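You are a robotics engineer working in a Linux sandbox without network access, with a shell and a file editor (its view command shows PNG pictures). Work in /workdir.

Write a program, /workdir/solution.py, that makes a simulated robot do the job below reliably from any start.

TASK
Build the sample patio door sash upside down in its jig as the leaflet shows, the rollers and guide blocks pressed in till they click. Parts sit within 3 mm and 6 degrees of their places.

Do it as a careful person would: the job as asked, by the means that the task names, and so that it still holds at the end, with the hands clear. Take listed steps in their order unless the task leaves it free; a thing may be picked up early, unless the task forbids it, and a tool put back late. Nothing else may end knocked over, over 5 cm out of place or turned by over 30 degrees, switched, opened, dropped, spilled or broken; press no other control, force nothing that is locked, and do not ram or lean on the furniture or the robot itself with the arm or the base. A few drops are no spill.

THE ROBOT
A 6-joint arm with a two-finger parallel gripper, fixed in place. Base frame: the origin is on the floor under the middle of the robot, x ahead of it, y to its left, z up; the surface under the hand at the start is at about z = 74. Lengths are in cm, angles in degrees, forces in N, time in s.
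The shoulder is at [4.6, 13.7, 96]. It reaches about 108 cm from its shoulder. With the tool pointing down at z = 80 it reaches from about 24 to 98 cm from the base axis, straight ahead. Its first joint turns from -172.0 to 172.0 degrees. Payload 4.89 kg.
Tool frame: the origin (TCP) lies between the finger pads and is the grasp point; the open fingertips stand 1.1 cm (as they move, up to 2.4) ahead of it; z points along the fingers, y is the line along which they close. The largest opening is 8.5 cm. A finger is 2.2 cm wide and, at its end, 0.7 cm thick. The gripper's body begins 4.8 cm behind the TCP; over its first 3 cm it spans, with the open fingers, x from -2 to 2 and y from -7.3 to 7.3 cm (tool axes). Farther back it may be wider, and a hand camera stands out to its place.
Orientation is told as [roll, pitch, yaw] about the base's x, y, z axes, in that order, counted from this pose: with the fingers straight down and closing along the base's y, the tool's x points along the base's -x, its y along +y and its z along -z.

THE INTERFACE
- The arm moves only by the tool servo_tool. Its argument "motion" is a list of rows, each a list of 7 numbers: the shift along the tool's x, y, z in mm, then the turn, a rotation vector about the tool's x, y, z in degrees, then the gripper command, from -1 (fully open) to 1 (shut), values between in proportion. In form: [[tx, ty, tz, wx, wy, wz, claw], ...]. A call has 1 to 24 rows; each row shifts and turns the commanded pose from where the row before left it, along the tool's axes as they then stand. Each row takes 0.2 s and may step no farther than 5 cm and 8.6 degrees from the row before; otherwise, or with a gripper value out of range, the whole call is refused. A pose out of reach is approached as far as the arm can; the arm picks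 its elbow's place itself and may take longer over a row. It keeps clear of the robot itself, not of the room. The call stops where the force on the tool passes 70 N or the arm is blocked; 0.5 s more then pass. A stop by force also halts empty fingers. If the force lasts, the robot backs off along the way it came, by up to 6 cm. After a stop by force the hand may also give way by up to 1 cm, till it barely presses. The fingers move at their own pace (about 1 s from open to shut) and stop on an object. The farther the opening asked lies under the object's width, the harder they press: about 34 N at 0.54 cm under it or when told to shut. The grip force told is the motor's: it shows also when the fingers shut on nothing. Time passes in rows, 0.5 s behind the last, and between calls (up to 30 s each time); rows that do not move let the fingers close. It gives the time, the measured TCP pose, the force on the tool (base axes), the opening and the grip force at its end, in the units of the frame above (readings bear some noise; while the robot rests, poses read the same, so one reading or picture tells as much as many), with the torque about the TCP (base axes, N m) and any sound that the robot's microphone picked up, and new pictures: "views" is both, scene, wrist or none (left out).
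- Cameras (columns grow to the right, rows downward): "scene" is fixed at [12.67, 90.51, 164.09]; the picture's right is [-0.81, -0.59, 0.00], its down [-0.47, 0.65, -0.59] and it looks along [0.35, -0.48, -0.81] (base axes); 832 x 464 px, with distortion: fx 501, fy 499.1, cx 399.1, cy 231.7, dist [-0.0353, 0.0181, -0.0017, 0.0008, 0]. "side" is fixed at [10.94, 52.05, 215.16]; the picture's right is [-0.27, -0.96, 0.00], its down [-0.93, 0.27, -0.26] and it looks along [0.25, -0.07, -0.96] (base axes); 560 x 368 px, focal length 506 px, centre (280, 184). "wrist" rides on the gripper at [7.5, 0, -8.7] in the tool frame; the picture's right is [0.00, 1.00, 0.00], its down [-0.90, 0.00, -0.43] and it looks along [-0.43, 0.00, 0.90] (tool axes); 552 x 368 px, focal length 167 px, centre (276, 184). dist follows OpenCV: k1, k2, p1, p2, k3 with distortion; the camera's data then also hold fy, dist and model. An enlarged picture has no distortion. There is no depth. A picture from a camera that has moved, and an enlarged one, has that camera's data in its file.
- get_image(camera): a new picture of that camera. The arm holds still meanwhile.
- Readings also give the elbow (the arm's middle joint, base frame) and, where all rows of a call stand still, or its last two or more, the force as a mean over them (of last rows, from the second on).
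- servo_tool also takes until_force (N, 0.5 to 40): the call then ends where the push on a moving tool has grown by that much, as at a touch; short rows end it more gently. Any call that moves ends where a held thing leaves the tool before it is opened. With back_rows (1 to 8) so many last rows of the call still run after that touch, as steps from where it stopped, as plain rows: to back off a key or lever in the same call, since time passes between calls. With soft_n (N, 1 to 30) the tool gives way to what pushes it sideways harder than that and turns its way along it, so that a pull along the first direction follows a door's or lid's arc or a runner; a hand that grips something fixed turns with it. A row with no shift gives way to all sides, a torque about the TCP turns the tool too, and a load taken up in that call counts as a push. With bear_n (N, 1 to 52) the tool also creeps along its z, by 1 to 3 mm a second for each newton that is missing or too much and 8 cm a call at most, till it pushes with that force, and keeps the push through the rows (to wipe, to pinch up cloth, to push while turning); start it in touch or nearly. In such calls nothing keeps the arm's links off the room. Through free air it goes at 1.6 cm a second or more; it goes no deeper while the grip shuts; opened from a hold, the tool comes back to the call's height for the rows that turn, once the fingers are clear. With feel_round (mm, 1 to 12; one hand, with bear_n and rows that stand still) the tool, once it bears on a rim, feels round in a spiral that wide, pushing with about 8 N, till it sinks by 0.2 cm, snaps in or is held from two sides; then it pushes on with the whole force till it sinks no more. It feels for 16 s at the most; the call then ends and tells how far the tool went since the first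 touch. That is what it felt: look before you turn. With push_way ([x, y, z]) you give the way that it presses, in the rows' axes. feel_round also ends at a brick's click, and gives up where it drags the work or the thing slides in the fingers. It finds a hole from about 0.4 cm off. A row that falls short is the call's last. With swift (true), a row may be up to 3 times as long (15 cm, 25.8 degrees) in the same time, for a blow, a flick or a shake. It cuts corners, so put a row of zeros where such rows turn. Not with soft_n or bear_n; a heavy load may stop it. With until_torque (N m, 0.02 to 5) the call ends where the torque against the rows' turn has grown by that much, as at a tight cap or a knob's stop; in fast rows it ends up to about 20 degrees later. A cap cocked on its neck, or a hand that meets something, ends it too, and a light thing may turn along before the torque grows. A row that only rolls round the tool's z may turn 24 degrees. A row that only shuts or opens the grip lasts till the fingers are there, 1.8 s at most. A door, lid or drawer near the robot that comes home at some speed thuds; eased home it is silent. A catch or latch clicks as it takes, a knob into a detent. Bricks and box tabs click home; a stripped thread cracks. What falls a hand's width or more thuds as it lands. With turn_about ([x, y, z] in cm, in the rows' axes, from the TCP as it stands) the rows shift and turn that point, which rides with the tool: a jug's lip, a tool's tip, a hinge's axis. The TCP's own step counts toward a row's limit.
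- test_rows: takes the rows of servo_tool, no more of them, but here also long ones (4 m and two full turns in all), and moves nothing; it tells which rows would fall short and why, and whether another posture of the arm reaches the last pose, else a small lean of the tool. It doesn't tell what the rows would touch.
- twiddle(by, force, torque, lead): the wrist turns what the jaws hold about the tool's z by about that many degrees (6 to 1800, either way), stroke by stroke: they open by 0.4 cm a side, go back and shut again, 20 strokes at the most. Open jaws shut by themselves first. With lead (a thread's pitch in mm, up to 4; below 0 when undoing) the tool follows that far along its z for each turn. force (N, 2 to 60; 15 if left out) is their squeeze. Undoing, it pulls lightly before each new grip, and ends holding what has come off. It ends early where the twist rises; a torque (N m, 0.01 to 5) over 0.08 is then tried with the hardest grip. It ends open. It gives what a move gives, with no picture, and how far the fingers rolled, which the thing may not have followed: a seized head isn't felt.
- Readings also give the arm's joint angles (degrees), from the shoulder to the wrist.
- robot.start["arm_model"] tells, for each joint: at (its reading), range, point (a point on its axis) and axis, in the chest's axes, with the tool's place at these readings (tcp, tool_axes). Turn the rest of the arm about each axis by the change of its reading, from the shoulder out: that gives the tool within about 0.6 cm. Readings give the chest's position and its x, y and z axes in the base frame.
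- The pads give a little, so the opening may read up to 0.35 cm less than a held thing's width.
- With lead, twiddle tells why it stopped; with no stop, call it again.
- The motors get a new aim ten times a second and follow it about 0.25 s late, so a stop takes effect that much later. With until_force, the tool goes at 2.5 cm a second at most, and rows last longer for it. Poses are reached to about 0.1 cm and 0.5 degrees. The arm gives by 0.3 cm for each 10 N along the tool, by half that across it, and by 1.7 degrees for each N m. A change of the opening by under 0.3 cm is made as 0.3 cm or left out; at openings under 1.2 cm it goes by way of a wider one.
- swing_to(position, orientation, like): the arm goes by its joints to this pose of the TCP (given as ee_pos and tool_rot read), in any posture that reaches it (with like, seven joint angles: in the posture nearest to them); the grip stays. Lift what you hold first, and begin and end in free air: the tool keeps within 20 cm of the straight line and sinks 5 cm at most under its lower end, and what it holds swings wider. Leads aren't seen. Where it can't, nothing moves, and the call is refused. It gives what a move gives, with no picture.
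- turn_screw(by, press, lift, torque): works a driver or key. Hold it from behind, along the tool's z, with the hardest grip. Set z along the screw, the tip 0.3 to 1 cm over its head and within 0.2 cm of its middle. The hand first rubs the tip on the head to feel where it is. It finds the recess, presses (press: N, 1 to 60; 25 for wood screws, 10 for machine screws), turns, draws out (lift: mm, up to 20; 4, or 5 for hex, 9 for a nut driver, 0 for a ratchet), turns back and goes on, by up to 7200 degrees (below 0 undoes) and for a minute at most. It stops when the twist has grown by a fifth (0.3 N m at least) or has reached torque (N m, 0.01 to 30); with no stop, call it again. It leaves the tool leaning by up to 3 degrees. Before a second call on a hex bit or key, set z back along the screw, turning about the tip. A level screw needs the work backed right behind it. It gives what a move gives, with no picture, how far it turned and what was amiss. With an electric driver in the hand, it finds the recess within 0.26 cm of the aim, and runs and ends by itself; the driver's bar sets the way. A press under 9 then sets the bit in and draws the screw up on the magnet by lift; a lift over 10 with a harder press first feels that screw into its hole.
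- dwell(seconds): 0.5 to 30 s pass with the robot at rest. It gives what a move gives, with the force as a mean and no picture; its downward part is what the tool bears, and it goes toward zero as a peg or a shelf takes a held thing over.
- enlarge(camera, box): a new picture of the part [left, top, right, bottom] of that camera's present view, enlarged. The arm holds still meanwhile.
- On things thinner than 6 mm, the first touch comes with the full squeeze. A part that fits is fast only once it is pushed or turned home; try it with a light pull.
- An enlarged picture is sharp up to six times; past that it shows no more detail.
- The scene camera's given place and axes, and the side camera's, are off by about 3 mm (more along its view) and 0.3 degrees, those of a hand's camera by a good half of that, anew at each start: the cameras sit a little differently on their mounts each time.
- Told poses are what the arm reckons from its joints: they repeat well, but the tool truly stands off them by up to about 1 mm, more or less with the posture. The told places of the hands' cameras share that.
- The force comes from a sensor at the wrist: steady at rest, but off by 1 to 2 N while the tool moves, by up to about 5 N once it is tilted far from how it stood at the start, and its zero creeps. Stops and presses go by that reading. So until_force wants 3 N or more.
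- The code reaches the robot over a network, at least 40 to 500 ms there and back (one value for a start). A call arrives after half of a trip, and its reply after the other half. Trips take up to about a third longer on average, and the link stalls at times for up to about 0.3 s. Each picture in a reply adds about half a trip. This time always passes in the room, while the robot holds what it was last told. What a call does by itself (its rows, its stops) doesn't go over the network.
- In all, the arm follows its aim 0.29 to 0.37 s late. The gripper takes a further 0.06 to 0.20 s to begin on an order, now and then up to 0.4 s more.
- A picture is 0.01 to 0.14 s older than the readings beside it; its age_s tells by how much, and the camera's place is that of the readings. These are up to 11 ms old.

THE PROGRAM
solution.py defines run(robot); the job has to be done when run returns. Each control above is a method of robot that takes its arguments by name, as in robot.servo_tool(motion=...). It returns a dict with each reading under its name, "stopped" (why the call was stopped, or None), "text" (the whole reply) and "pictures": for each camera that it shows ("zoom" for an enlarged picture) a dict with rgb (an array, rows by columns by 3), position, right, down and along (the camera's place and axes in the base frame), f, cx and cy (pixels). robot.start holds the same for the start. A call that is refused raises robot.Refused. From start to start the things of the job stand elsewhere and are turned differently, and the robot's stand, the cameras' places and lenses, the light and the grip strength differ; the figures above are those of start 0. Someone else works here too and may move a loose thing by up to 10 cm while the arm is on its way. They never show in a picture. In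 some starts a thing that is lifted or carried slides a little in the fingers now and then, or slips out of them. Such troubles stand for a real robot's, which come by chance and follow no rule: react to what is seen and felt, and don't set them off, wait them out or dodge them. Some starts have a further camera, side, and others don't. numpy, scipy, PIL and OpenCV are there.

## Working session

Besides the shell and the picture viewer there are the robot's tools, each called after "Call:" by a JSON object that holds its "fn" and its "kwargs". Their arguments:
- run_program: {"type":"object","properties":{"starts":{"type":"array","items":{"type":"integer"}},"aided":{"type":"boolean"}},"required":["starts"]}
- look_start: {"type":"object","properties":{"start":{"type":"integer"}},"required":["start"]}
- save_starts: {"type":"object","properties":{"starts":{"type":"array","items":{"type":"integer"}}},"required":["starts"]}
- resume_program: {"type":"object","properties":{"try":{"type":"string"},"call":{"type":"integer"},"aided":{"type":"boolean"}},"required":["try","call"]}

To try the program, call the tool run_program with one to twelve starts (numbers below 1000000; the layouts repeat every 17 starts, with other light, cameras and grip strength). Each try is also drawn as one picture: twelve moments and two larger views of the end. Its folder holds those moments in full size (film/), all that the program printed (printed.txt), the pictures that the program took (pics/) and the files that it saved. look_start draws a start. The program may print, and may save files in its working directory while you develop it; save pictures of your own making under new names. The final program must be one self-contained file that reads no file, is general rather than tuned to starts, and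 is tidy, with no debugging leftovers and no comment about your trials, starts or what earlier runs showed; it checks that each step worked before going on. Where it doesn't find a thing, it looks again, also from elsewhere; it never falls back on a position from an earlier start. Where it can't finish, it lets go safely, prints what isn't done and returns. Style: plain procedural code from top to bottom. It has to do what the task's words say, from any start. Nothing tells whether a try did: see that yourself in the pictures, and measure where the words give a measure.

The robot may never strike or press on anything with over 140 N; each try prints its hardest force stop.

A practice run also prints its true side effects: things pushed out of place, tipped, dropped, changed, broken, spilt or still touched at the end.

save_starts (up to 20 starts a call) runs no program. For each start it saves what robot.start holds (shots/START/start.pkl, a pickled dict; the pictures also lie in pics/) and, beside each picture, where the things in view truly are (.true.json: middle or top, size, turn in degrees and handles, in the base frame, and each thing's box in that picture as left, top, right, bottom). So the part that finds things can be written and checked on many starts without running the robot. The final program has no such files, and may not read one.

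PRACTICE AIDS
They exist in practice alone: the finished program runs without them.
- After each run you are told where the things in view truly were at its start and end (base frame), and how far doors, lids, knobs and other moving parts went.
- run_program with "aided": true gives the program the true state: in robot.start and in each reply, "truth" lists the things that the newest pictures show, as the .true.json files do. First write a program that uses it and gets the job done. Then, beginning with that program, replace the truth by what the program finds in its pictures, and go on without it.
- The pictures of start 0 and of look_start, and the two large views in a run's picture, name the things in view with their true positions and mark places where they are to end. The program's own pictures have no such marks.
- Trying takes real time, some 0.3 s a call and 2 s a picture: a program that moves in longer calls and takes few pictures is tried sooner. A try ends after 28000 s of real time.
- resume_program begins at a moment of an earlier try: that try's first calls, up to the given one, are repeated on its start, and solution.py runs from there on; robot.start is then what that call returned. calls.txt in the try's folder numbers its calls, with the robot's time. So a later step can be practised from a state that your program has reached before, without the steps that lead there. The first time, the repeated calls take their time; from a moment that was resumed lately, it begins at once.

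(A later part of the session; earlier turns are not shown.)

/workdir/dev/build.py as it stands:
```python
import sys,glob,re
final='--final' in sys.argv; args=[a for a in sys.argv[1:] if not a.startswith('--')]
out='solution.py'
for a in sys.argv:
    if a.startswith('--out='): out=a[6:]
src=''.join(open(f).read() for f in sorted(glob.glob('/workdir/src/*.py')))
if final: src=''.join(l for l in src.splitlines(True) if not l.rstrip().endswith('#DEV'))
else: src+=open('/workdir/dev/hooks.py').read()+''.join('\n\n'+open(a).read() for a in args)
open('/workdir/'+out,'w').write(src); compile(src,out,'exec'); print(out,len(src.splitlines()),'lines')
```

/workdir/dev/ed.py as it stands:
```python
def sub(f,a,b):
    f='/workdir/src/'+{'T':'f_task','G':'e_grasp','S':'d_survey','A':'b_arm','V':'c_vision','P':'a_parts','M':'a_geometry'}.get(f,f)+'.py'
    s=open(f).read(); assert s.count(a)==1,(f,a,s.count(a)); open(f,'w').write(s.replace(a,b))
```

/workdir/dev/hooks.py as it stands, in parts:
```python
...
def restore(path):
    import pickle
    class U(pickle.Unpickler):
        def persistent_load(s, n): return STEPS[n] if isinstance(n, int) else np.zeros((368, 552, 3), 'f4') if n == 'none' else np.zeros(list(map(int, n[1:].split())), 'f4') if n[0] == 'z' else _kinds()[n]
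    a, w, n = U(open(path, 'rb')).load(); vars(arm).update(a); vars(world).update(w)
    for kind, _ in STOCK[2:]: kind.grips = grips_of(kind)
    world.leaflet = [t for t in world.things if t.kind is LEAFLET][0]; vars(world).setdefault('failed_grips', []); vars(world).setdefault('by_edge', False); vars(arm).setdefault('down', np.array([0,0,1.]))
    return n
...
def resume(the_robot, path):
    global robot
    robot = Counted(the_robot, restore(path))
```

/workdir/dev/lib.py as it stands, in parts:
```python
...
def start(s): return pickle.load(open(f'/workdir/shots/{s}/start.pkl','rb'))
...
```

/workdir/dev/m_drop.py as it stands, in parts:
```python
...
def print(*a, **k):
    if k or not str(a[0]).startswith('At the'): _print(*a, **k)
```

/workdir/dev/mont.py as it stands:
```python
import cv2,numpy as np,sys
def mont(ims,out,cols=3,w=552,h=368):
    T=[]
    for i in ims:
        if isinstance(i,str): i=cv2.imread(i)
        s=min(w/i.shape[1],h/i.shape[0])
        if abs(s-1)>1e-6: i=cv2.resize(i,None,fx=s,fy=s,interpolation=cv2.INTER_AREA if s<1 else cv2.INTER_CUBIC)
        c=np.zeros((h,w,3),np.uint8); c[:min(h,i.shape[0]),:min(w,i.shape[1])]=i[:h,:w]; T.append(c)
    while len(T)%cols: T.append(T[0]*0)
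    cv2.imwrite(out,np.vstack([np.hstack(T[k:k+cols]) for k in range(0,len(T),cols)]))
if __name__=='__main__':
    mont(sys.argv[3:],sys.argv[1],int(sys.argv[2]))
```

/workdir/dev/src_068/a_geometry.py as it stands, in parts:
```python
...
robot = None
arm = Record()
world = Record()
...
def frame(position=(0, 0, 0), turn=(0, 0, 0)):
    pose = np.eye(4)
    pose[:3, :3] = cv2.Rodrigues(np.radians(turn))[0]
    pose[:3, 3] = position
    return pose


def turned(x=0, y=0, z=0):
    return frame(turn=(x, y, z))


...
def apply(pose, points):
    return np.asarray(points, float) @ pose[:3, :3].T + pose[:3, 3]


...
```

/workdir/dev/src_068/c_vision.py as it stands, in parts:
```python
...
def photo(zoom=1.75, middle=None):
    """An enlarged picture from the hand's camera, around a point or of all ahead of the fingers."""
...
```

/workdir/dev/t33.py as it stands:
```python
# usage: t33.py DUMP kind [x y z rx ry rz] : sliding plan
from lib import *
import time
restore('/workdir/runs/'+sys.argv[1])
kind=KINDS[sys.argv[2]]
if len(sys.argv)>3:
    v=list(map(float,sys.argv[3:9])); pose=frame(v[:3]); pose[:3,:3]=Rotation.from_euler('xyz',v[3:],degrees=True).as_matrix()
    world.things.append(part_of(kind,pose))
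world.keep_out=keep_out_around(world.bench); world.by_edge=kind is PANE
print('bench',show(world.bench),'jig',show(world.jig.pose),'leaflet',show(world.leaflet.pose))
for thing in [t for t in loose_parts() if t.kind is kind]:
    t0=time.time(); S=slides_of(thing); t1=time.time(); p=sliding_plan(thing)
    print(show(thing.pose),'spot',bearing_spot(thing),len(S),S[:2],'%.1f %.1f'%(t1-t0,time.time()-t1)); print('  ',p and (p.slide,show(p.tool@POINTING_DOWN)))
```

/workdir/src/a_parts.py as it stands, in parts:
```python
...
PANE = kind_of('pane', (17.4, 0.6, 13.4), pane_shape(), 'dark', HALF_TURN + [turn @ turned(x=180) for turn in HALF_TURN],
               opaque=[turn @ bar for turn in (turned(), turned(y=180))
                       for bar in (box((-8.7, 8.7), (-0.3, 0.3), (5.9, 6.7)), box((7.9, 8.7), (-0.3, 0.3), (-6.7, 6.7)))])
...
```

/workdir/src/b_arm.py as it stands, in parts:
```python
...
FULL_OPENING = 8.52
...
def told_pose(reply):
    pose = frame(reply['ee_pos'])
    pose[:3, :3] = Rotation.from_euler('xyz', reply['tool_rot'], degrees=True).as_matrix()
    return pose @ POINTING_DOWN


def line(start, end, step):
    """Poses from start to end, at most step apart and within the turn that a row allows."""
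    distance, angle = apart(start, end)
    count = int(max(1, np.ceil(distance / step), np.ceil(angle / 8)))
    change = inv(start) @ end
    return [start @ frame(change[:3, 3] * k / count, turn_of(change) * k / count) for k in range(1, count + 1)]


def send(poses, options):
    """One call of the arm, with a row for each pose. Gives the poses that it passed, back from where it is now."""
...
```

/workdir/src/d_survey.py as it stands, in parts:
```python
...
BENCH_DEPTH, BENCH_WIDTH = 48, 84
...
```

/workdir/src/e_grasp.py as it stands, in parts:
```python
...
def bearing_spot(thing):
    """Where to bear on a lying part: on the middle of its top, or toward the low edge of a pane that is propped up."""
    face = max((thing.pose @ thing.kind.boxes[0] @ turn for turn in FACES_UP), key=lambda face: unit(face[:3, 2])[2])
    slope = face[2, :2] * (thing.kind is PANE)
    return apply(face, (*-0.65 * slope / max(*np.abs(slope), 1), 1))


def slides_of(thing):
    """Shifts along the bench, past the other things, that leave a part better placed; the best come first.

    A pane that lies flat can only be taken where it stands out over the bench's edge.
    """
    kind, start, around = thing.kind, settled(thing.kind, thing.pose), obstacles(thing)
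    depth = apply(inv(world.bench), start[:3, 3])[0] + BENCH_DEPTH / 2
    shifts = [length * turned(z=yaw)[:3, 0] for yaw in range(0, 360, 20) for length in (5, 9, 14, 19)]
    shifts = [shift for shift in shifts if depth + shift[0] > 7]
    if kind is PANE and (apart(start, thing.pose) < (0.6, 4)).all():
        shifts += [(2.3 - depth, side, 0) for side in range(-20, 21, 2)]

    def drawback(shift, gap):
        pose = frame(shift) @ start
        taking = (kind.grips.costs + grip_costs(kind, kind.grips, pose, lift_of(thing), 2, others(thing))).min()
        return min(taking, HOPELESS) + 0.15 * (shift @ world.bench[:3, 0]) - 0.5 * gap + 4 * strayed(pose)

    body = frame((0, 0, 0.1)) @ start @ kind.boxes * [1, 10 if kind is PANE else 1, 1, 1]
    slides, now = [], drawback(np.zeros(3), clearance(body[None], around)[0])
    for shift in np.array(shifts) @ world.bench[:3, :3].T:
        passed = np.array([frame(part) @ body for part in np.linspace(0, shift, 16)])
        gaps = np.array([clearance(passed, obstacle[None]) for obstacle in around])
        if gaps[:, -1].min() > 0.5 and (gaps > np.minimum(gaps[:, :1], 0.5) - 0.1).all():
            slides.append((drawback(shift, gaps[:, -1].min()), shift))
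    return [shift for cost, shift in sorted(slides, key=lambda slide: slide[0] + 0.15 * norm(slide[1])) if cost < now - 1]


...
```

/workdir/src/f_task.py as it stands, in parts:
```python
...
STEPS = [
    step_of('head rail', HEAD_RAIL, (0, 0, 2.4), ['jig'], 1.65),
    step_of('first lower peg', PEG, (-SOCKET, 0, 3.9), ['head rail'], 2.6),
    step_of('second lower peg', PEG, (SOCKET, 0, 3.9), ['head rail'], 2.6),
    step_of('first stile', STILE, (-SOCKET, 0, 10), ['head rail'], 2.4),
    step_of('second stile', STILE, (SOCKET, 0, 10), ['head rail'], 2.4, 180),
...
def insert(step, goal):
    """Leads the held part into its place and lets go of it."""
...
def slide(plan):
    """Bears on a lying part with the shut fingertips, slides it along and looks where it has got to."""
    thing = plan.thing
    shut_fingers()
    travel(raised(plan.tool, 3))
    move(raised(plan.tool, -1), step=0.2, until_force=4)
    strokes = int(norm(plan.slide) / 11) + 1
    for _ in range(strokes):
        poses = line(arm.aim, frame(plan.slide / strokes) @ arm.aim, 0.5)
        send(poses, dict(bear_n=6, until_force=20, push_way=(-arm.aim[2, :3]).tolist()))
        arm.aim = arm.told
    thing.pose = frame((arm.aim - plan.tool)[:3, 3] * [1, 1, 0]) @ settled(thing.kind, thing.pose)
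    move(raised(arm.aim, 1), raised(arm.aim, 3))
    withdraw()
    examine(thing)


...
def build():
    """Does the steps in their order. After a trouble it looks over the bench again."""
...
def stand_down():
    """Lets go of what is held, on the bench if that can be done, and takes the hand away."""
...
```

View /tmp/a.png

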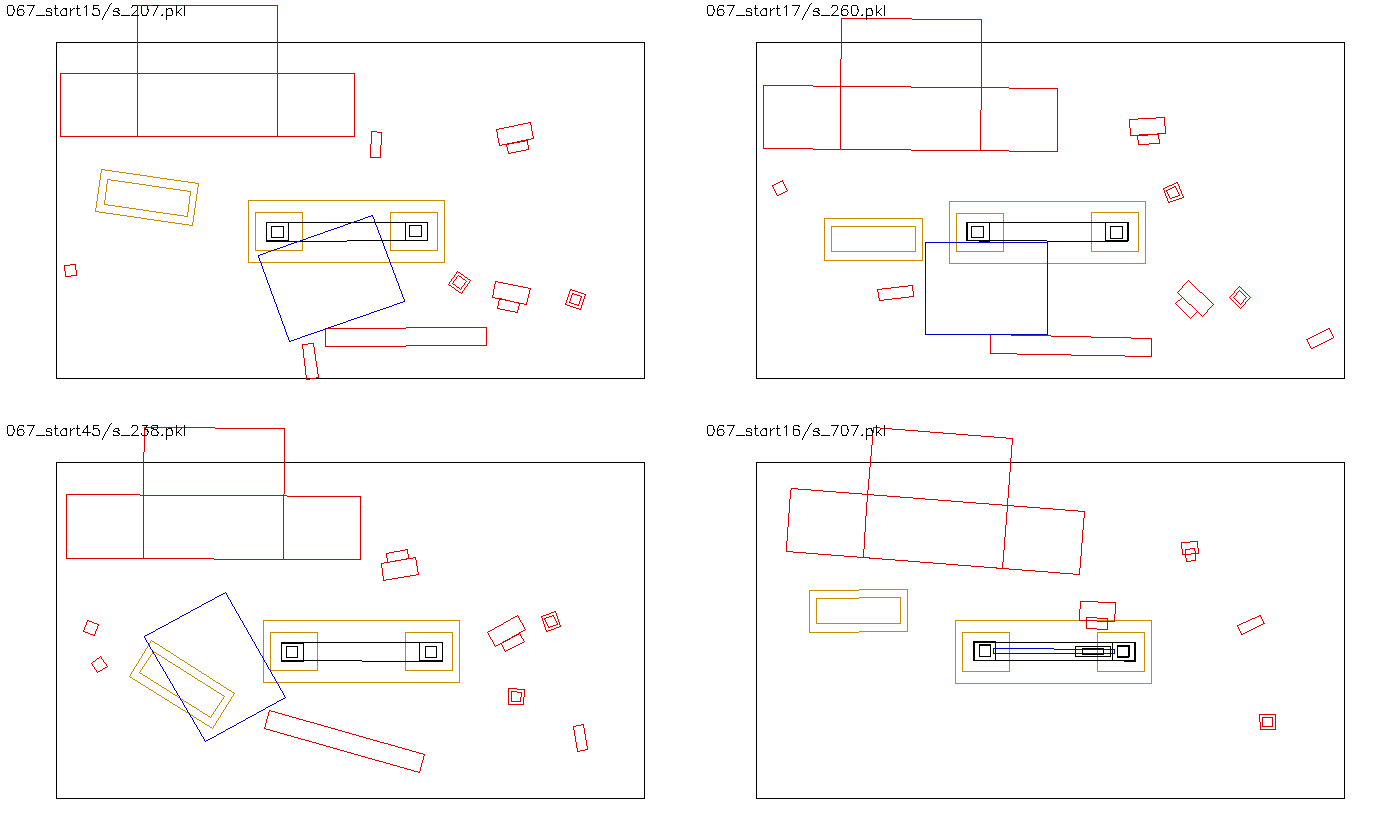

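```bash
cd /workdir/dev; cat > /tmp/e1.py <<'EOF'
exec(open('/workdir/dev/ed.py').read())
sub('G','''    depth = apply(inv(world.bench), start[:3, 3])[0] + BENCH_DEPTH / 2
    shifts = [length * turned(z=yaw)[:3, 0] for yaw in range(0, 360, 20) for length in (5, 9, 14, 19)]
    shifts = [shift for shift in shifts if depth + shift[0] > 7]
''','''    depth, spot_depth = apply(inv(world.bench), [start[:3, 3], bearing_spot(thing)])[:, 0] + BENCH_DEPTH / 2
    shifts = [length * turned(z=yaw)[:3, 0] for yaw in range(0, 360, 20) for length in (4, 6, 8, 11, 15, 19)]
    shifts = [shift for shift in shifts if min(depth, spot_depth) + shift[0] > (2 if kind is PANE else 7)]
''')
sub('G','-0.65 * slope','-0.5 * slope')
EOF
python3 /tmp/e1.py; ls ../runs/067_start15/s_*.pkl | tail -12 | xargs -n1 basename | xargs; for n in 227 246 266; do python3 t33.py 067_start15/s_$n.pkl pane|tail -2; done;  python3 t33.py 067_start17/s_279.pkl pane; grep "STEP\|DUMP\|TROUBLE" ../runs/067_start15/o.txt | tail -22 | cut -c1-130|head -12; python3 - <<'EOF'
import json,glob
for s in (136,139,131):
    print(s, open('/workdir/runs/068_start%d/calls.txt'%s).read()[-200:].split('\n')[-3:])
EOF
```

```text
s_167.pkl s_180.pkl s_207.pkl s_227.pkl s_246.pkl s_265.pkl s_282.pkl s_299.pkl s_316.pkl s_333.pkl s_350.pkl s_367.pkl
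[71.84 34.78 76.69] [ 74.6   5.6 108.7] spot [68.06 35.63 75.89] 0 [] 0.2 0.2
   None
[71.84 34.78 76.69] [ 74.6   5.6 108.7] spot [68.06 35.63 75.89] 4 [array([-8.41,  7.09,  0.  ]), array([-8.  ,  0.01,  0.  ])] 0.2 0.3
   (array([-8.41,  7.09,  0.  ]), '[68.06 35.63 78.31] [ 0. -0.  0.]')
bench [61.57 42.   73.99] [ 0.  0. -0.] jig [58.47 42.46 73.99] [ 0.  0. 90.] leaflet [70.23 62.01 74.  ] [ 0.   0.  -0.6]
[50.45 51.13 75.5 ] [-101.5    0.1   90. ] spot [47.1  51.2  75.13] 10 [array([-7.52, -2.73,  0.  ]), array([-6.13, -5.14,  0.  ])] 0.3 0.5
   (array([-7.52, -2.73,  0.  ]), '[47.1  51.2  77.55] [ 0. -0. 30.]')
[67] STEP pane guide block 7.57 pick [71.21 16.45 77.4 ] [-180.     0.   145.8] place [90.51 18.98 77.4 ] [180.   0. 120.] 2.20 0 
[67] DUMP 265 pane
[68] TROUBLE there is no way to take the pane
[68] DUMP 265 pane upset
[68] DUMP 282 pane
[68] TROUBLE there is no way to take the pane
[68] DUMP 282 pane upset
[69] DUMP 299 pane
[69] TROUBLE there is no way to take the pane
[69] DUMP 299 pane upset
[70] DUMP 316 pane
[70] TROUBLE there is no way to take the pane
136 ['399 715.1 s enlarge', '400 717.7 s servo_tool', '']
139 ['620 1075.0 s enlarge', '621 1080.9 s servo_tool', '']
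131 ['461 821.8 s enlarge', '462 823.1 s servo_tool', '']Traceback (most recent call last):
  File "/workdir/dev/t33.py", line 4, in <module>
    restore('/workdir/runs/'+sys.argv[1])
    ~~~~~~~^^^^^^^^^^^^^^^^^^^^^^^^^^^^^^
  File "/workdir/dev/hooks.py", line 44, in restore
    a, w, n = U(open(path, 'rb')).load(); vars(arm).update(a); vars(world).update(w)
                ~~~~^^^^^^^^^^^^
FileNotFoundError: [Errno 2] No such file or directory: '/workdir/runs/067_start15/s_266.pkl'
```

```bash
cd /workdir/dev; cat > m_any.py <<'EOF'
def run(the_robot):
    for name, call, dumped in RESUME:
        d = '/workdir/runs/' + name
        t = float(open(d + '/calls.txt').read().split('\n')[call - 1].split()[1])
        if abs(t - the_robot.start['time']) < 0.35: break
    else: raise SystemExit('no dump fits %s' % the_robot.start['time'])
    resume(the_robot, d + '/s_%03d.pkl' % dumped)
    robot.n = call
    if not dumped:
        arm.reply = robot.dwell(seconds=0.5); arm.opening = arm.reply['gripper_width']; arm.claw = float(np.clip(1 - 2 * arm.opening / FULL_OPENING, -1, 1)) if arm.opening > .3 else 1.0
        arm.aim = arm.told = told_pose(arm.reply); arm.aim = photo().tool
    n = len(world.built)
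    global steps_left
    old = steps_left
    steps_left = lambda: old() if len(world.built) < n + MORE else []
    try:
        build()
    except (Trouble, robot.Refused) as trouble:
        print('Stopped:', trouble)
    stand_down()
    print('left', [step.name for step in STEPS if step.name not in world.built])
EOF
cat > m_list.py <<'EOF'
MORE=1
RESUME=[('067_start16',707,707),('067_start41',746,746),('067_start17',279,279),('067_start15',246,246),('068_start136',400,0),('068_start139',621,0),('068_start131',462,0)]
EOF
cd ..; python3 dev/build.py dev/m_any.py dev/m_list.py; for s in 136 139 131; do python3 - <<EOF
import sys; sys.argv=['x']; sys.path.insert(0,'dev')
from lib import *
restore('/workdir/runs/068_start$s/s_000.pkl'); print(list(world.built))
EOF
done
```

```text
solution.py 2161 lines
['jig', 'head rail', 'first lower peg', 'second lower peg', 'first stile', 'second stile', 'pane', 'first upper peg', 'second upper peg', 'roller rail', 'first roller']
['jig', 'head rail', 'first lower peg', 'second lower peg', 'first stile', 'second stile', 'pane', 'first upper peg', 'second upper peg', 'roller rail', 'first roller']
['jig', 'head rail', 'first lower peg', 'second lower peg', 'first stile', 'second stile']
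```

Call:
{"fn": "resume_program", "kwargs": {"try": "067_start16", "call": 707, "aided": true}}

```text
start 16: the program ran to its end; ended at 1967 s after 185 calls; force stops 0; side effects: none; picture: runs/069_start16/film.png
truly, at the start (base frame, cm): head rail middle [51.9, 63.6, 75.6], turned 104.0 degrees; corner peg middle [60.3, 67.7, 76.5], turned -102.0 degrees; corner peg middle [69.2, 41.5, 76.5], turned -139.0 degrees; corner peg middle [60.6, 59.8, 76.5], turned 71.0 degrees; corner peg middle [59.2, 78.0, 76.5], turned -80.0 degrees; sash stile middle [56.2, 34.4, 80.0], turned 160.0 degrees; sash stile middle [74.1, -0.1, 80.0], turned -86.0 degrees; acrylic pane middle [69.2, 65.2, 81.5], turned -93.0 degrees; roller rail middle [48.1, 30.3, 76.2], turned -93.0 degrees; dust seal middle [67.5, 10.2, 75.2], turned 110.0 degrees; sash roller middle [50.3, 13.2, 74.7], turned 8.0 degrees; guide block middle [74.3, 22.2, 75.1], turned 100.0 degrees; sash roller middle [61.6, 5.4, 74.7], turned 40.0 degrees; guide block middle [79.1, 24.7, 75.1], turned 9.0 degrees; oil bottle middle [72.0, -9.3, 78.9], turned -90.0 degrees; track brush middle [68.7, -15.3, 78.3], turned -90.0 degrees
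truly, at the end (base frame, cm): head rail middle [63.5, 37.4, 76.4], turned 90.0 degrees; corner peg middle [63.6, 47.3, 77.9], turned 90.0 degrees; corner peg middle [63.5, 27.5, 77.9], turned 180.0 degrees; corner peg middle [63.5, 27.5, 89.9], turned 180.0 degrees; corner peg middle [63.6, 47.3, 89.9], turned 0.0 degrees; sash stile middle [63.6, 47.3, 84.0], turned -90.0 degrees; sash stile middle [63.5, 27.5, 84.0], turned 90.0 degrees; acrylic pane middle [63.5, 37.5, 83.9], turned -90.0 degrees; roller rail middle [63.5, 37.4, 92.2], turned -90.0 degrees; dust seal middle [67.3, 9.4, 75.2], turned 114.0 degrees; sash roller middle [63.5, 31.9, 93.9], turned 90.0 degrees; guide block middle [77.8, 18.0, 75.0], turned -175.0 degrees; sash roller middle [63.5, 42.9, 93.9], turned -90.0 degrees; guide block middle [53.4, 7.0, 75.1], turned 0.0 degrees; leaflet middle [82.2, 54.4, 88.7], turned -94.0 degrees; pane holder middle [69.3, 65.3, 75.5], turned -89.0 degrees
At the second roller: no roller was found.
At the second roller: no roller was found.
left ['first guide block', 'second guide block', 'dust seal']
```

```bash
cd /workdir/runs; grep -v "  servo" 069_start16/o.txt | cut -c1-190 | head -70; grep -A9 SLIDE 069_start16/o.txt | cut -c1-220
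```

```text
[3] lean [0.07 0.05] [ 560.42    6.79   -2.32 -138.23   38.19] ERR [ 0.1  -0.    0.06] yaw 89.9/-90.0 tilt 0.0/0
[3] survey: missing [] []
[3] DUMP 724 second roller
[6] SLIDE roller [68.69 31.28 75.32] [-66.1   0.2  87.8] [ 4.   -6.93  0.  ] [69.98 30.57 78.13] [ 150.    0. -150.]
[8]    locate roller 5 [75.61 25.38 76.43] [-65.3  68.8  46.3] cover -0.53 q 0.04 311 merit 0.00 ERR [ 7.01 -5.82  1.13] yaw 46.3/89.0 tilt 81.3/65
[8] DUMP 742 second roller
[8] TROUBLE no roller was found
[8] DUMP 742 second roller upset
[8] lean [0.06 0.05] [ 533.08  -23.25   43.25 -158.42   -1.08] ERR [ 0.14 -0.    0.05] yaw 89.9/-90.0 tilt 0.0/0
[10]    cand roller [69.11 31.21 75.84] [ 0.   0.  89.4] 0.41 0.12 1
[10]    cand roller [64.23 81.45 74.69] [ 90.    0.  159.4] 0.38 0.06 1
[10]    cand roller [66.56 88.09 75.84] [ 0.   0.  17.2] 0.32 0.05 1
[11]    locate roller 8 [68.68 31.27 75.4 ] [-68.1  -0.1  89.1] cover 0.30 q 0.67 255 merit 0.63 ERR [0.08 0.07 0.1 ] yaw 89.1/89.0 tilt 68.1/65
[12]    locate roller 8 [82.83 34.19 74.6 ] [164.6   1.8  -3.2] cover 0.26 q 0.32 87 merit 0.08 ERR [14.23  2.99 -0.7 ] yaw -3.2/89.0 tilt 15.5/65
[13]    locate roller 8 [83.14 33.74 75.24] [87.  2. -3.] cover 0.26 q 0.29 100 merit 0.07 ERR [14.54  2.54 -0.06] yaw -3.0/89.0 tilt 87.0/65
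[15]    locate roller 6 [68.68 31.28 75.31] [-66.9   0.4  88.9] cover 0.99 q 0.69 541 merit 0.70 ERR [0.08 0.08 0.01] yaw 88.9/89.0 tilt 66.9/65
[15] survey: missing [] []
[15] DUMP 773 second roller
[18] SLIDE roller [68.68 31.28 75.31] [-66.9   0.4  88.9] [ 4.   -6.93  0.  ] [69.97 30.58 78.14] [ 150.    0. -150.]
[19]    locate roller 5 [74.19 24.18 76.81] [  47.1  -76.4 -112.8] cover -0.54 q 0.04 333 merit 0.00 ERR [ 5.59 -7.02  1.51] yaw -112.8/90.0 tilt 80.8/66
[19] DUMP 791 second roller
[19] TROUBLE no roller was found
[19] DUMP 791 second roller upset
[20] lean [0.03 0.04] [ 559.73  -11.2   109.12 -146.32  -22.42] ERR [ 0.12 -0.    0.02] yaw 89.9/-90.0 tilt 0.0/0
[21]    cand roller [69.11 31.16 75.84] [ 0.   0.  89.6] 0.38 0.11 1
[21]    cand roller [64.03 81.48 74.69] [ 90.   0. 154.] 0.38 0.06 1
[21]    cand roller [66.93 81.07 74.69] [90.   0.  23.5] 0.37 0.05 1
[21]    cand roller [55.57 81.81 74.69] [-90.    0.   27.4] 0.31 0.04 1
[21]    cand roller [51.44 81.86 74.69] [-90.    0.   26.8] 0.32 0.04 1
[22]    locate roller 8 [69.68 31.25 74.84] [-157.7    1.3  -90. ] cover 0.33 q 0.55 240 merit 0.25 ERR [ 1.08  0.05 -0.46] yaw -90.0/90.0 tilt 22.3/66
[23]    locate roller 8 [82.78 34.13 74.69] [90.  0. -3.] cover 0.35 q 0.24 128 merit 0.08 ERR [14.18  2.93 -0.61] yaw -3.0/90.0 tilt 90.0/66
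[24]    locate roller 8 [82.49 34.64 75.71] [-26.4  -3.2  -4.8] cover 0.34 q 0.25 127 merit 0.08 ERR [13.89  3.44  0.41] yaw -4.8/90.0 tilt 26.6/66
[26]    locate roller 6 [68.69 31.24 75.31] [-67.3   0.2  89.5] cover 0.92 q 0.68 544 merit 0.66 ERR [0.09 0.04 0.01] yaw 89.5/90.0 tilt 67.3/66
[26] survey: missing [] []
[26] DUMP 822 second roller
[28] SLIDE roller [68.69 31.24 75.31] [-67.3   0.2  89.5] [ 3.   -5.19  0.  ] [69.98 30.55 78.14] [ 150.    0. -150.]
[30]    locate roller 6 [71.16 27.64 74.69] [ 90.    0.  -90.4] cover 1.07 q 0.77 596 merit 1.01 ERR [ 0.06  0.04 -0.01] yaw -90.4/90.0 tilt 90.0/90
[30] DUMP 842 second roller
[35] STEP second roller roller 24.82 pick [71.11 27.64 76.72] [180.   15.   -0.4] place [51.58 27.02 76.72] [180.  15. -30.] 5.00 0.00 False
[35] look roller [71.08 27.67 74.69] [ 90.    0.  -90.5] [ 76.  25. -13.] 0.81 150 shift [0.09 0.08] ERR [-0.02  0.07 -0.01] yaw -90.5/90.0 tilt 90.0/90
[36]   alt 0.76 0.76 [0.01 0.01] ERR [0.02 0.13 0.01] yaw -120.1/60.0 tilt 89.9/90
[36] hold roller [ 0.03 -0.03  0.06] [-0.01  0.11  0.04] 0.76 172 ERR [0.03 0.13 0.01] yaw -120.1/60.0 tilt 89.9/90 prior ERR [0.   0.11 0.08] yaw -
[36] look roller [51.62 27.02 74.69] [  90.    0. -120.] [74. 22. -2.] 0.81 144 shift [0.02 0.01] ERR [ 0.02  0.12 -0.01] yaw -120.0/60.0 tilt 90.0/90
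[36] DUMP 862 second roller
[36] STEP second roller roller 13.62 pick [51.1  27.32 76.49] [180.   0. -30.] place [61.83 42.9  95.69] [ 0.1 90.   0. ] 5.00 0.00 True
[36] look roller [51.61 27.   74.69] [  90.    0. -120.] [74.  3.  2.] 0.79 150 shift [0.02 0.02] ERR [ 0.01  0.1  -0.01] yaw -120.0/60.0 tilt 90.0/90
[37]   alt 0.86 0.86 [0. 0.] ERR [0.11 0.06 0.16] yaw 89.5/-90.0 tilt 0.6/1
[37] hold roller [ 0.03 -0.02  0.07] [ 0.    0.47 -0.07] 0.86 188 ERR [0.11 0.06 0.16] yaw 89.5/-90.0 tilt 0.6/1 prior ERR [0.04 0.09 0.19] yaw 8
[37] base roller rail [-0.26 -0.    0.  ] 0.17 0.87 76 ERR [-0.14 -0.   -0.01] yaw 90.1/-90.0 tilt 0.0/0
[37] ENTRY second roller 0.66
[37] MISS 1.23 short 1.20
[37] placed second roller [-0.    0.02  0.15] [-0.01  0.01  0.01] 0.76 20 ERR [0.13 0.01 0.04] yaw 89.9/-90.0 tilt 0.0/0
[37] PRESS second roller 7 0.07 [63.63 42.9  98.16] [-180.     0.   -90.1]
[37] PRESS second roller 20 -0.06 True
[37] DUMP 891 second roller built
[6] SLIDE roller [68.69 31.28 75.32] [-66.1   0.2  87.8] [ 4.   -6.93  0.  ] [69.98 30.57 78.13] [ 150.    0. -150.]
[6]   servo 1  [0.18 0.41] t1601.7 [46.45, 75.49, 112.72] [-8.3, -31.9, 2.2] F[0.0, -0.8, -2.6] w0.0  
[6]   servo 24  [0.1  0.32] t1607.5 [70.29, 29.65, 92.04] [30.1, -0.1, 29.7] F[0.3, 2.9, 0.1] w0.0  
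[6]   servo 4 {'until_force': 12} [0.11 0.32] t1613.0 [69.98, 30.53, 81.24] [30.0, -0.2, 29.7] F[0.2, 3.1, 0.7] w0.0  
[6]   servo 21 {'until_force': 4} [0.09 0.32] t1617.4 [70.06, 30.56, 78.33] [30.0, -0.2, 29.7] F[0.1, 3.1, 0.8] w0.0 stopped in row 18: the force on the tool changed by as much as was asked; the commanded po 
[6]   servo 17 {'bear_n': 6, 'until_force': 20, 'push_way': [0.0008026551273325761, -0.4995730975666317, 0.8662713639111175]} [2.07 0.53] t1621.8 [73.97, 23.76, 76.3] [30.3, -0.2, 29.6] F[-1.4, 6.4, 6.1] w0.0  
[6]   servo 2  [0.28 0.1 ] t1623.1 [74.02, 23.64, 79.05] [30.2, -0.2, 29.6] F[0.6, 2.4, 0.0] w0.0  
[6]   servo 6  [0.18 0.1 ] t1625.3 [73.94, 23.7, 97.82] [30.2, -0.2, 29.6] F[0.4, 3.0, -0.4] w0.0  
[6]   servo 7  [0.19 0.3 ] t1627.7 [78.14, 23.66, 96.5] [1.9, -5.4, 0.2] F[-0.3, 0.9, -1.2] w0.0  
[6]   servo 1  [0.2  0.33] t1629.4 [78.93, 23.16, 92.83] [5.1, -3.9, 0.1] F[0.1, 0.8, -0.7] w0.0  
--
[18] SLIDE roller [68.68 31.28 75.31] [-66.9   0.4  88.9] [ 4.   -6.93  0.  ] [69.97 30.58 78.14] [ 150.    0. -150.]
[18]   servo 1  [0.18 0.48] t1705.7 [76.94, 22.75, 92.71] [25.5, 2.1, 0.9] F[0.1, 2.6, 0.4] w0.0  
[18]   servo 1  [0.26 0.2 ] t1706.8 [75.5, 24.77, 89.61] [26.2, 1.9, 7.9] F[0.1, 2.9, 0.4] w0.0  
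[18]   servo 4 {'until_force': 12} [0.31 0.34] t1712.7 [70.05, 30.43, 80.88] [29.9, 0.3, 30.1] F[1.0, 2.6, 0.3] w0.0  
[18]   servo 20 {'until_force': 4} [0.11 0.32] t1716.6 [69.95, 30.48, 78.34] [30.0, 0.3, 30.1] F[0.9, 2.8, 1.5] w0.0 stopped in row 15: the force on the tool changed by as much as was asked; the commanded po 
[18]   servo 17 {'bear_n': 6, 'until_force': 20, 'push_way': [-0.00018964792160719234, -0.5004709620048235, 0.8657533021731039]} [2.05 0.25] t1721.0 [74.02, 23.62, 76.29] [30.0, -0.1, 30.2] F[-2.1, 6.5, 6.9] w0.0  
[18]   servo 2  [0.2 0. ] t1722.4 [73.99, 23.53, 79.12] [30.0, -0.1, 30.2] F[0.0, 2.6, -0.3] w0.0  
[18]   servo 6  [0.13 0.  ] t1724.6 [74.03, 23.61, 97.86] [30.0, -0.1, 30.2] F[1.0, 2.6, 0.0] w0.0  
[18]   servo 8  [0.2  0.26] t1727.2 [78.12, 23.6, 96.51] [1.7, -5.2, 0.0] F[0.2, 0.6, -1.1] w0.0  
[18]   servo 1  [0.14 0.25] t1729.1 [78.96, 23.03, 92.89] [5.1, -3.9, -0.2] F[-0.1, 1.5, -0.6] w0.0  
--
[28] SLIDE roller [68.69 31.24 75.31] [-67.3   0.2  89.5] [ 3.   -5.19  0.  ] [69.98 30.55 78.14] [ 150.    0. -150.]
[28]   servo 1  [0.21 0.25] t1803.5 [77.91, 23.18, 89.29] [28.3, 2.2, 0.6] F[0.0, 3.0, 0.1] w0.0  
[28]   servo 5 {'until_force': 12} [0.15 0.17] t1810.1 [70.0, 30.53, 81.0] [29.9, -0.1, 30.1] F[0.5, 2.4, 0.3] w0.0  
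[28]   servo 20 {'until_force': 4} [0.09 0.17] t1814.0 [69.98, 30.47, 78.31] [29.9, -0.1, 30.1] F[0.2, 2.9, 1.0] w0.0 stopped in row 15: the force on the tool changed by as much as was asked; the commanded po 
[28]   servo 12 {'bear_n': 6, 'until_force': 20, 'push_way': [0.0006685923863411452, -0.4997626750543809, 0.8661621220110646]} [0.67 0.24] t1817.4 [72.99, 25.33, 77.68] [30.1, -0.2, 30.1] F[-0.6, 5.8, 6.4] w0.0  
[28]   servo 2  [0.24 0.59] t1818.8 [72.96, 25.3, 80.45] [29.6, 0.1, 30.0] F[0.2, 3.1, 0.0] w0.0  
[28]   servo 6  [0.19 0.59] t1821.0 [73.0, 25.38, 97.8] [29.6, 0.1, 30.0] F[0.7, 2.9, -0.5] w0.0  
[28]   servo 7  [0.18 0.57] t1823.3 [77.21, 25.31, 96.53] [1.6, -5.3, -0.2] F[-0.1, 0.3, -0.5] w0.0  
[28]   servo 5  [0.17 0.47] t1825.8 [79.36, 23.43, 92.77] [12.9, -1.4, -0.1] F[0.3, 1.5, -0.2] w0.0  
[28]   servo 3 {'until_force': 12} [0.14 0.46] t1829.7 [78.89, 23.29, 85.9] [12.9, -1.4, -0.2] F[0.3, 1.6, 0.1] w0.0  
```

```bash
cd /workdir/dev; cat > /tmp/e1.py <<'EOF'
exec(open('/workdir/dev/ed.py').read())
sub('T','''    strokes = int(norm(plan.slide) / 11) + 1
    for _ in range(strokes):
        poses = line(arm.aim, frame(plan.slide / strokes) @ arm.aim, 0.5)
        send(poses, dict(bear_n=6, until_force=20, push_way=(-arm.aim[2, :3]).tolist()))
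''','''    strokes = int(norm(plan.slide) / 8) + 1
    for _ in range(strokes):
        poses = [arm.aim] * 6 + line(arm.aim, frame(plan.slide / strokes) @ arm.aim, 0.5)
        send(poses, dict(bear_n=7, until_force=20, push_way=(-arm.aim[2, :3]).tolist()))
''')
EOF
python3 /tmp/e1.py; cd ..; python3 dev/build.py dev/m_any.py dev/m_list.py
cat > dev/brief.sh <<'EOF'
#!/bin/bash
grep -h "STEP\|SLIDE\|TROUBLE\|locate .* [1-6] \[\|bear_n\|survey:\|built" /workdir/runs/$1/o.txt | sed -E "s/, 'until_force.*\]\}/}/; s/ +/ /g" | cut -c1-${W:-175} | head -${N:-40}
EOF
chmod +x dev/brief.sh
```

```text
solution.py 2161 lines
```

Call:
{"fn": "resume_program", "kwargs": {"try": "067_start16", "call": 707, "aided": true}}

```text
start 16: the program ran to its end; ended at 1773 s after 87 calls; force stops 0; side effects: none; picture: runs/070_start16/film.png
truly, at the start (base frame, cm): head rail middle [51.9, 63.6, 75.6], turned 104.0 degrees; corner peg middle [60.3, 67.7, 76.5], turned -102.0 degrees; corner peg middle [69.2, 41.5, 76.5], turned -139.0 degrees; corner peg middle [60.6, 59.8, 76.5], turned 71.0 degrees; corner peg middle [59.2, 78.0, 76.5], turned -80.0 degrees; sash stile middle [56.2, 34.4, 80.0], turned 160.0 degrees; sash stile middle [74.1, -0.1, 80.0], turned -86.0 degrees; acrylic pane middle [69.2, 65.2, 81.5], turned -93.0 degrees; roller rail middle [48.1, 30.3, 76.2], turned -93.0 degrees; dust seal middle [67.5, 10.2, 75.2], turned 110.0 degrees; sash roller middle [50.3, 13.2, 74.7], turned 8.0 degrees; guide block middle [74.3, 22.2, 75.1], turned 100.0 degrees; sash roller middle [61.6, 5.4, 74.7], turned 40.0 degrees; guide block middle [79.1, 24.7, 75.1], turned 9.0 degrees; oil bottle middle [72.0, -9.3, 78.9], turned -90.0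 degrees; track brush middle [68.7, -15.3, 78.3], turned -90.0 degrees
truly, at the end (base frame, cm): head rail middle [63.5, 37.4, 76.4], turned 90.0 degrees; sash stile middle [63.6, 47.3, 84.0], turned -90.0 degrees; sash stile middle [63.5, 27.5, 84.0], turned 90.0 degrees; acrylic pane middle [63.5, 37.5, 83.9], turned -90.0 degrees; roller rail middle [63.5, 37.4, 92.2], turned -90.0 degrees; dust seal middle [67.3, 9.4, 75.2], turned 114.0 degrees; sash roller middle [63.5, 31.9, 93.9], turned 90.0 degrees; guide block middle [77.8, 18.0, 75.0], turned -175.0 degrees; sash roller middle [63.5, 42.9, 93.9], turned -90.0 degrees; guide block middle [53.4, 7.0, 75.1], turned 0.0 degrees; leaflet middle [82.2, 54.4, 88.7], turned -94.0 degrees; pane holder middle [69.3, 65.3, 75.5], turned -89.0 degrees
left ['first guide block', 'second guide block', 'dust seal']
```

Call:
{"fn": "resume_program", "kwargs": {"try": "067_start17", "call": 279, "aided": true}}

```text
start 17: the program ran to its end; ended at 703 s after 61 calls; force stops 0; side effects: none; picture: runs/071_start17/film.png
truly, at the start (base frame, cm): head rail middle [46.0, 69.7, 75.6], turned -92.0 degrees; corner peg middle [51.1, 71.7, 76.5], turned 2.0 degrees; corner peg middle [50.3, 53.8, 76.5], turned 32.0 degrees; corner peg middle [41.0, 56.9, 76.5], turned -129.0 degrees; corner peg middle [64.7, 80.7, 76.5], turned 114.0 degrees; sash stile middle [62.5, 19.0, 80.0], turned -43.0 degrees; sash stile middle [67.4, 34.1, 80.0], turned 73.0 degrees; acrylic pane middle [57.2, 67.4, 81.5], turned -90.0 degrees; roller rail middle [43.3, 39.2, 76.2], turned -97.0 degrees; dust seal middle [43.3, 3.6, 75.2], turned -63.0 degrees; sash roller middle [48.5, 21.9, 74.7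], turned -135.0 degrees; guide block middle [64.1, 24.6, 75.1], turned 112.0 degrees; sash roller middle [78.2, 35.8, 74.7], turned -90.0 degrees; guide block middle [49.2, 15.1, 75.1], turned 136.0 degrees; oil bottle middle [67.0, -4.3, 78.9], turned -90.0 degrees; track brush middle [63.7, -10.3, 78.3], turned -90.0 degrees
truly, at the end (base frame, cm): head rail middle [58.5, 42.6, 76.4], turned -90.0 degrees; corner peg middle [49.8, 64.2, 74.8], turned -172.0 degrees; corner peg middle [58.5, 32.7, 77.9], turned 90.0 degrees; corner peg middle [58.5, 52.5, 77.9], turned -90.0 degrees; corner peg middle [64.7, 80.7, 76.5], turned 114.0 degrees; sash stile middle [58.5, 52.5, 84.0], turned -90.0 degrees; sash stile middle [58.5, 32.7, 84.0], turned 91.0 degrees; acrylic pane middle [58.5, 42.6, 83.9], turned 90.0 degrees; roller rail middle [62.5, 11.0, 76.2], turned -150.0 degrees; dust seal middle [43.3, 3.6, 75.2], turned -63.0 degrees; sash roller middle [48.5, 21.9, 74.7], turned -135.0 degrees; guide block middle [64.1, 24.6, 75.1], turned 112.0 degrees; sash roller middle [72.8, 28.2, 74.7], turned -86.0 degrees; guide block middle [49.2, 15.1, 75.1], turned 136.0 degrees; leaflet middle [76.4, 61.9, 88.7], turned -90.0 degrees; pane holder middle [57.5, 67.4, 75.5], turned -90.0 degrees
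left ['first upper peg', 'second upper peg', 'roller rail', 'first roller', 'second roller', 'first guide block', 'second guide block', 'dust seal']
```

Call:
{"fn": "resume_program", "kwargs": {"try": "068_start136", "call": 400, "aided": true}}

```text
start 136: the program ran to its end; ended at 920 s after 105 calls; force stops 0; side effects: none; picture: runs/072_start136/film.png
truly, at the start (base frame, cm): head rail middle [46.0, 69.7, 75.6], turned -92.0 degrees; corner peg middle [51.1, 71.7, 76.5], turned 2.0 degrees; corner peg middle [50.3, 53.8, 76.5], turned 32.0 degrees; corner peg middle [41.0, 56.9, 76.5], turned -129.0 degrees; corner peg middle [64.7, 80.7, 76.5], turned 114.0 degrees; sash stile middle [62.5, 19.0, 80.0], turned -43.0 degrees; sash stile middle [67.4, 34.1, 80.0], turned 73.0 degrees; acrylic pane middle [57.2, 67.4, 81.5], turned -90.0 degrees; roller rail middle [43.3, 39.2, 76.2], turned -97.0 degrees; dust seal middle [43.3, 3.6, 75.2], turned -63.0 degrees; sash roller middle [48.5, 21.9, 74.7], turned -135.0 degrees; guide block middle [64.1, 24.6, 75.1], turned 112.0 degrees; sash roller middle [78.2, 35.8, 74.7], turned -90.0 degrees; guide block middle [49.2, 15.1, 75.1], turned 136.0 degrees
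truly, at the end (base frame, cm): head rail middle [58.5, 42.5, 76.4], turned -90.0 degrees; corner peg middle [58.5, 32.6, 89.9], turned 0.0 degrees; corner peg middle [58.5, 52.4, 77.9], turned 0.0 degrees; corner peg middle [58.6, 32.6, 77.9], turned -179.0 degrees; corner peg middle [58.4, 52.4, 89.9], turned 0.0 degrees; sash stile middle [58.4, 52.5, 84.0], turned -90.0 degrees; sash stile middle [58.5, 32.6, 84.0], turned 91.0 degrees; acrylic pane middle [58.4, 42.5, 83.9], turned -90.0 degrees; roller rail middle [58.5, 42.5, 92.2], turned -90.0 degrees; dust seal middle [43.3, 3.6, 75.2], turned -63.0 degrees; sash roller middle [58.5, 37.0, 93.9], turned 90.0 degrees; guide block middle [64.1, 24.6, 75.1], turned 112.0 degrees; sash roller middle [58.5, 48.0, 93.9], turned 89.0 degrees; guide block middle [49.2, 15.1, 75.1], turned 136.0 degrees; leaflet middle [76.4, 61.9, 88.7], turned -90.0 degrees; pane holder middle [57.4, 67.4, 75.5], turned -90.0 degrees
left ['first guide block', 'second guide block', 'dust seal']
```

Call:
{"fn": "resume_program", "kwargs": {"try": "068_start131", "call": 462, "aided": true}}

```text
start 131: the program ran to its end; ended at 990 s after 72 calls; force stops 0; side effects: none; picture: runs/073_start131/film.png
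truly, at the start (base frame, cm): head rail middle [54.0, 65.6, 75.6], turned -93.0 degrees; corner peg middle [59.6, 61.0, 76.5], turned -40.0 degrees; corner peg middle [59.4, 41.0, 76.5], turned 33.0 degrees; corner peg middle [66.6, 52.7, 76.5], turned 156.0 degrees; corner peg middle [67.3, 72.3, 76.5], turned 27.0 degrees; sash stile middle [56.5, 34.0, 80.0], turned 103.0 degrees; sash stile middle [70.0, 14.3, 80.0], turned -66.0 degrees; acrylic pane middle [74.4, 62.7, 81.5], turned -90.0 degrees; roller rail middle [83.8, 24.7, 76.2], turned 47.0 degrees; dust seal middle [81.1, 5.5, 75.2], turned -47.0 degrees; sash roller middle [64.6, 3.8, 74.7], turned -41.0 degrees; guide block middle [56.9, 14.8, 75.1], turned 43.0 degrees; sash roller middle [50.3, 36.3, 74.7], turned 104.0 degrees; guide block middle [61.5, 11.8, 75.1], turned 162.0 degrees
truly, at the end (base frame, cm): head rail middle [68.5, 37.6, 76.4], turned -90.0 degrees; corner peg middle [68.5, 47.5, 77.9], turned -90.0 degrees; corner peg middle [59.4, 41.0, 76.5], turned 33.0 degrees; corner peg middle [68.6, 27.7, 77.9], turned -180.0 degrees; corner peg middle [67.3, 72.3, 76.5], turned 27.0 degrees; sash stile middle [68.5, 27.7, 84.0], turned 90.0 degrees; sash stile middle [68.5, 47.5, 84.0], turned -91.0 degrees; acrylic pane middle [68.5, 37.7, 83.9], turned -90.0 degrees; roller rail middle [83.8, 24.7, 76.2], turned 47.0 degrees; dust seal middle [81.1, 5.5, 75.2], turned -47.0 degrees; sash roller middle [64.6, 3.8, 74.7], turned -41.0 degrees; guide block middle [56.9, 14.8, 75.1], turned 43.0 degrees; sash roller middle [50.3, 36.3, 74.7], turned 104.0 degrees; guide block middle [61.5, 11.8, 75.1], turned 162.0 degrees; leaflet middle [87.0, 57.4, 88.7], turned -92.0 degrees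; pane holder middle [74.7, 62.7, 75.5], turned -90.0 degrees
left ['first upper peg', 'second upper peg', 'roller rail', 'first roller', 'second roller', 'first guide block', 'second guide block', 'dust seal']
```

```bash
cd /workdir; for r in 070_start16 071_start17 072_start136 073_start131; do echo == $r; dev/brief.sh $r; done
```

```text
== 070_start16
[3] survey: missing [] []
[6] SLIDE roller [68.71 31.28 75.32] [-66.1 0.2 87.7] [ 4. -6.93 0. ] [70. 30.57 78.13] [ 150. 0. -150.]
[6] servo 14 {'bear_n': 7} [0.59 0.3 ] t1621.4 [72.02, 27.21, 77.69] [30.2, -0.2, 30.1] F[-2.0, 6.0, 8.1] w0.0 
[6] servo 15 {'bear_n': 7} [0.04 0.14] t1625.3 [74.0, 23.72, 77.67] [30.1, -0.2, 30.0] F[-0.9, 5.2, 5.3] w0.0 
[8] locate roller 5 [72.48 25.49 74.69] [-90. -0. 90.2] cover 1.11 q 0.78 494 merit 1.06 ERR [ 0.08 -0.01 -0.01] yaw 90.2/90.0 tilt 90.0/90
[13] STEP second roller roller 19.45 pick [72.48 25.49 76.49] [180. -0. 0.2] place [51.63 24.99 76.49] [180. -0. -30.] 5.00 0.00 False
[14] STEP second roller roller 13.60 pick [51.16 25.26 76.49] [180. -0. -30.2] place [61.83 42.9 95.69] [ 0.1 90. 0. ] 5.00 0.00 True
[14] DUMP 793 second roller built
== 071_start17
[3] SLIDE pane [50.45 51.13 75.5 ] [-101.5 0.1 90. ] [-7.52 -2.73 0. ] [47.1 51.2 77.55] [-180. 0. -150.]
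[3] servo 14 {'bear_n': 7} [0.83 0.56] t578.2 [43.71, 49.99, 77.16] [-0.1, -0.5, 30.0] F[2.2, -0.3, 8.9] w0.0 
[3] servo 14 {'bear_n': 7} [0.2 0.42] t581.8 [39.9, 48.66, 76.97] [0.0, -0.1, 30.1] F[1.5, -0.8, 5.3] w0.0 
[5] locate pane 5 [44.24 49.1 74.29] [-90. 0. -90.] cover 1.47 q 0.57 952 merit 0.83 ERR [ 0.04 -0.1 -0.01] yaw -90.0/-90.0 tilt 90.0/90
[6] SLIDE pane [44.24 49.1 74.29] [-90. 0. -90.] [-4.36 0. 0. ] [44.24 49.1 77. ] [180. 0. 180.]
[6] servo 15 {'bear_n': 7} [0.1 0.36] t619.3 [39.95, 49.04, 76.98] [0.0, -0.1, -0.4] F[2.6, -0.7, 6.0] w0.0 
[8] locate pane 5 [39.99 49.04 74.29] [-90. 0. -92.5] cover 1.16 q 0.56 954 merit 0.65 ERR [-0.01 -0.06 -0.01] yaw -92.5/-92.0 tilt 90.0/90
[8] STEP pane pane 13.61 pick [33.42 50.84 74.29] [ -90. 0. -137.5] place [58.54 40.9 90.53] [180. -45. 90.] 0.60 0.00 True
[13] DUMP 339 pane built
== 072_start136
[10] locate roller 5 [82.64 33.39 74.68] [ 90. 0. -103.5] cover 1.10 q 0.38 412 merit 0.42 ERR [ 0.54 -0.11 -0.02] yaw -103.5/-103.0 tilt 90.0/90
[14] locate roller 5 [82.1 33.5 74.68] [-90. 0. 77.2] cover 1.06 q 0.65 440 merit 0.69 ERR [-0. 0. -0.02] yaw 77.2/-103.0 tilt 90.0/90
[14] survey: missing [] []
[16] SLIDE roller [82.1 33.5 74.68] [-90. 0. 77.2] [-7.52 -2.74 0. ] [81.58 32.67 77.59] [-135. 0. -60.]
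[16] servo 22 {'bear_n': 7} [0.15 0.56] t797.2 [74.2, 29.88, 77.36] [-45.6, 0.0, 120.1] F[4.5, 2.0, 6.3] w0.0 
[18] locate roller 5 [74.74 30.78 74.68] [-90. 0. 77.3] cover 1.05 q 0.71 482 merit 0.77 ERR [ 0.04 0.08 -0.02] yaw 77.3/-103.0 tilt 90.0/90
[24] STEP second roller roller 18.49 pick [75.08 30.7 76.49] [180. 0. 167.3] place [74.71 29.7 76.49] [180. 0. 120.] 5.00 0.00 False
[26] STEP second roller roller 13.82 pick [74.19 30.59 76.49] [-180. -0. -59.9] place [56.71 48.09 95.68] [ 0. 90. 0.] 5.00 0.00 True
[28] DUMP 504 second roller built
== 073_start131
[28] locate pane 5 [59.4 59.37 74.65] [-90.4 -3.1 -88.3] cover 1.70 q 0.63 969 merit 1.07 ERR [ 0. -0.13 -0.05] yaw -88.3/-88.0 tilt 89.6/90
[28] survey: missing [] []
[29] SLIDE pane [59.4 59.37 74.65] [-90.4 -3.1 -88.3] [-9.6 0. 0. ] [59.49 61.43 77.25] [180. 0. 180.]
[29] servo 16 {'bear_n': 7} [0.37 0.4 ] t902.5 [54.84, 61.57, 77.01] [0.0, -0.2, -0.3] F[2.4, 1.2, 5.4] w0.0 
[29] servo 16 {'bear_n': 7} [0.09 0.1 ] t906.4 [50.13, 61.55, 77.02] [-0.1, -0.2, -0.3] F[2.6, 0.6, 6.0] w0.0 
[31] locate pane 5 [50.02 59.37 74.29] [-90. 0. 90.7] cover 1.47 q 0.60 999 merit 0.88 ERR [ 0.02 -0.13 -0.01] yaw 90.7/-89.0 tilt 90.0/90
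[31] STEP pane pane 11.53 pick [43.7 58.97 74.29] [ 90. 0. 105.7] place [68.48 37.09 90.22] [180. -15. 90.] 0.60 0.00 True
[39] DUMP 533 pane built
```

Call:
{"fn": "resume_program", "kwargs": {"try": "068_start139", "call": 621, "aided": true}}

```text
start 139: the program ran to its end; ended at 2167 s after 593 calls; force stops 0; side effects: ck oil tipped; ck oil was pushed out of place; picture: runs/074_start139/film.png
truly, at the start (base frame, cm): head rail middle [58.8, 56.7, 75.6], turned 114.0 degrees; corner peg middle [70.7, 63.6, 76.5], turned -122.0 degrees; corner peg middle [71.5, 55.5, 76.5], turned 103.0 degrees; corner peg middle [83.6, 52.6, 76.5], turned -9.0 degrees; corner peg middle [53.5, 39.1, 76.5], turned -105.0 degrees; sash stile middle [68.5, 8.3, 80.0], turned 175.0 degrees; sash stile middle [69.9, 14.2, 80.0], turned -145.0 degrees; acrylic pane middle [78.6, 62.2, 81.5], turned -89.0 degrees; roller rail middle [60.2, 30.4, 76.2], turned -81.0 degrees; dust seal middle [91.7, 24.9, 75.2], turned -89.0 degrees; sash roller middle [68.9, -2.2, 74.7], turned -1.0 degrees; guide block middle [68.0, 21.8, 75.1], turned -170.0 degrees; sash roller middle [81.0, 12.1, 74.7], turned -113.0 degrees; guide block middle [59.9, 16.0, 75.1], turned -91.0 degrees
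truly, at the end (base frame, cm): head rail middle [73.5, 32.5, 76.4], turned 90.0 degrees; corner peg middle [73.6, 22.7, 89.9], turned -90.0 degrees; corner peg middle [73.5, 42.5, 77.9], turned 90.0 degrees; corner peg middle [73.5, 42.5, 89.9], turned -90.0 degrees; corner peg middle [73.5, 22.7, 77.9], turned 179.0 degrees; sash stile middle [73.6, 22.7, 84.0], turned 89.0 degrees; sash stile middle [73.5, 42.5, 84.0], turned -90.0 degrees; acrylic pane middle [73.6, 32.5, 83.9], turned -90.0 degrees; roller rail middle [73.5, 32.5, 92.2], turned -90.0 degrees; dust seal middle [91.7, 24.9, 75.2], turned -89.0 degrees; sash roller middle [73.6, 27.0, 93.9], turned 91.0 degrees; guide block middle [68.0, 21.8, 75.1], turned -170.0 degrees; sash roller middle [80.1, -16.8, 74.7], turned 93.0 degrees; guide block middle [14.8, 7.3, 5.3], turned 36.0 degrees; leaflet middle [93.0, 52.7, 88.7], turned -89.0 degrees; pane holder middle [78.9, 62.2, 75.5], turned -89.0 degrees
At the second roller: no roller was found.
At the second roller: no roller was found.
At the second roller: no roller was found.
At the second roller: no roller was found.
At the second roller: no roller was found.
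At the second roller: no roller was found.
At the second roller: no roller was found.
At the second roller: no roller was found.
Stopped: the second roller could not be brought to its place
left ['second roller', 'first guide block', 'second guide block', 'dust seal']
```

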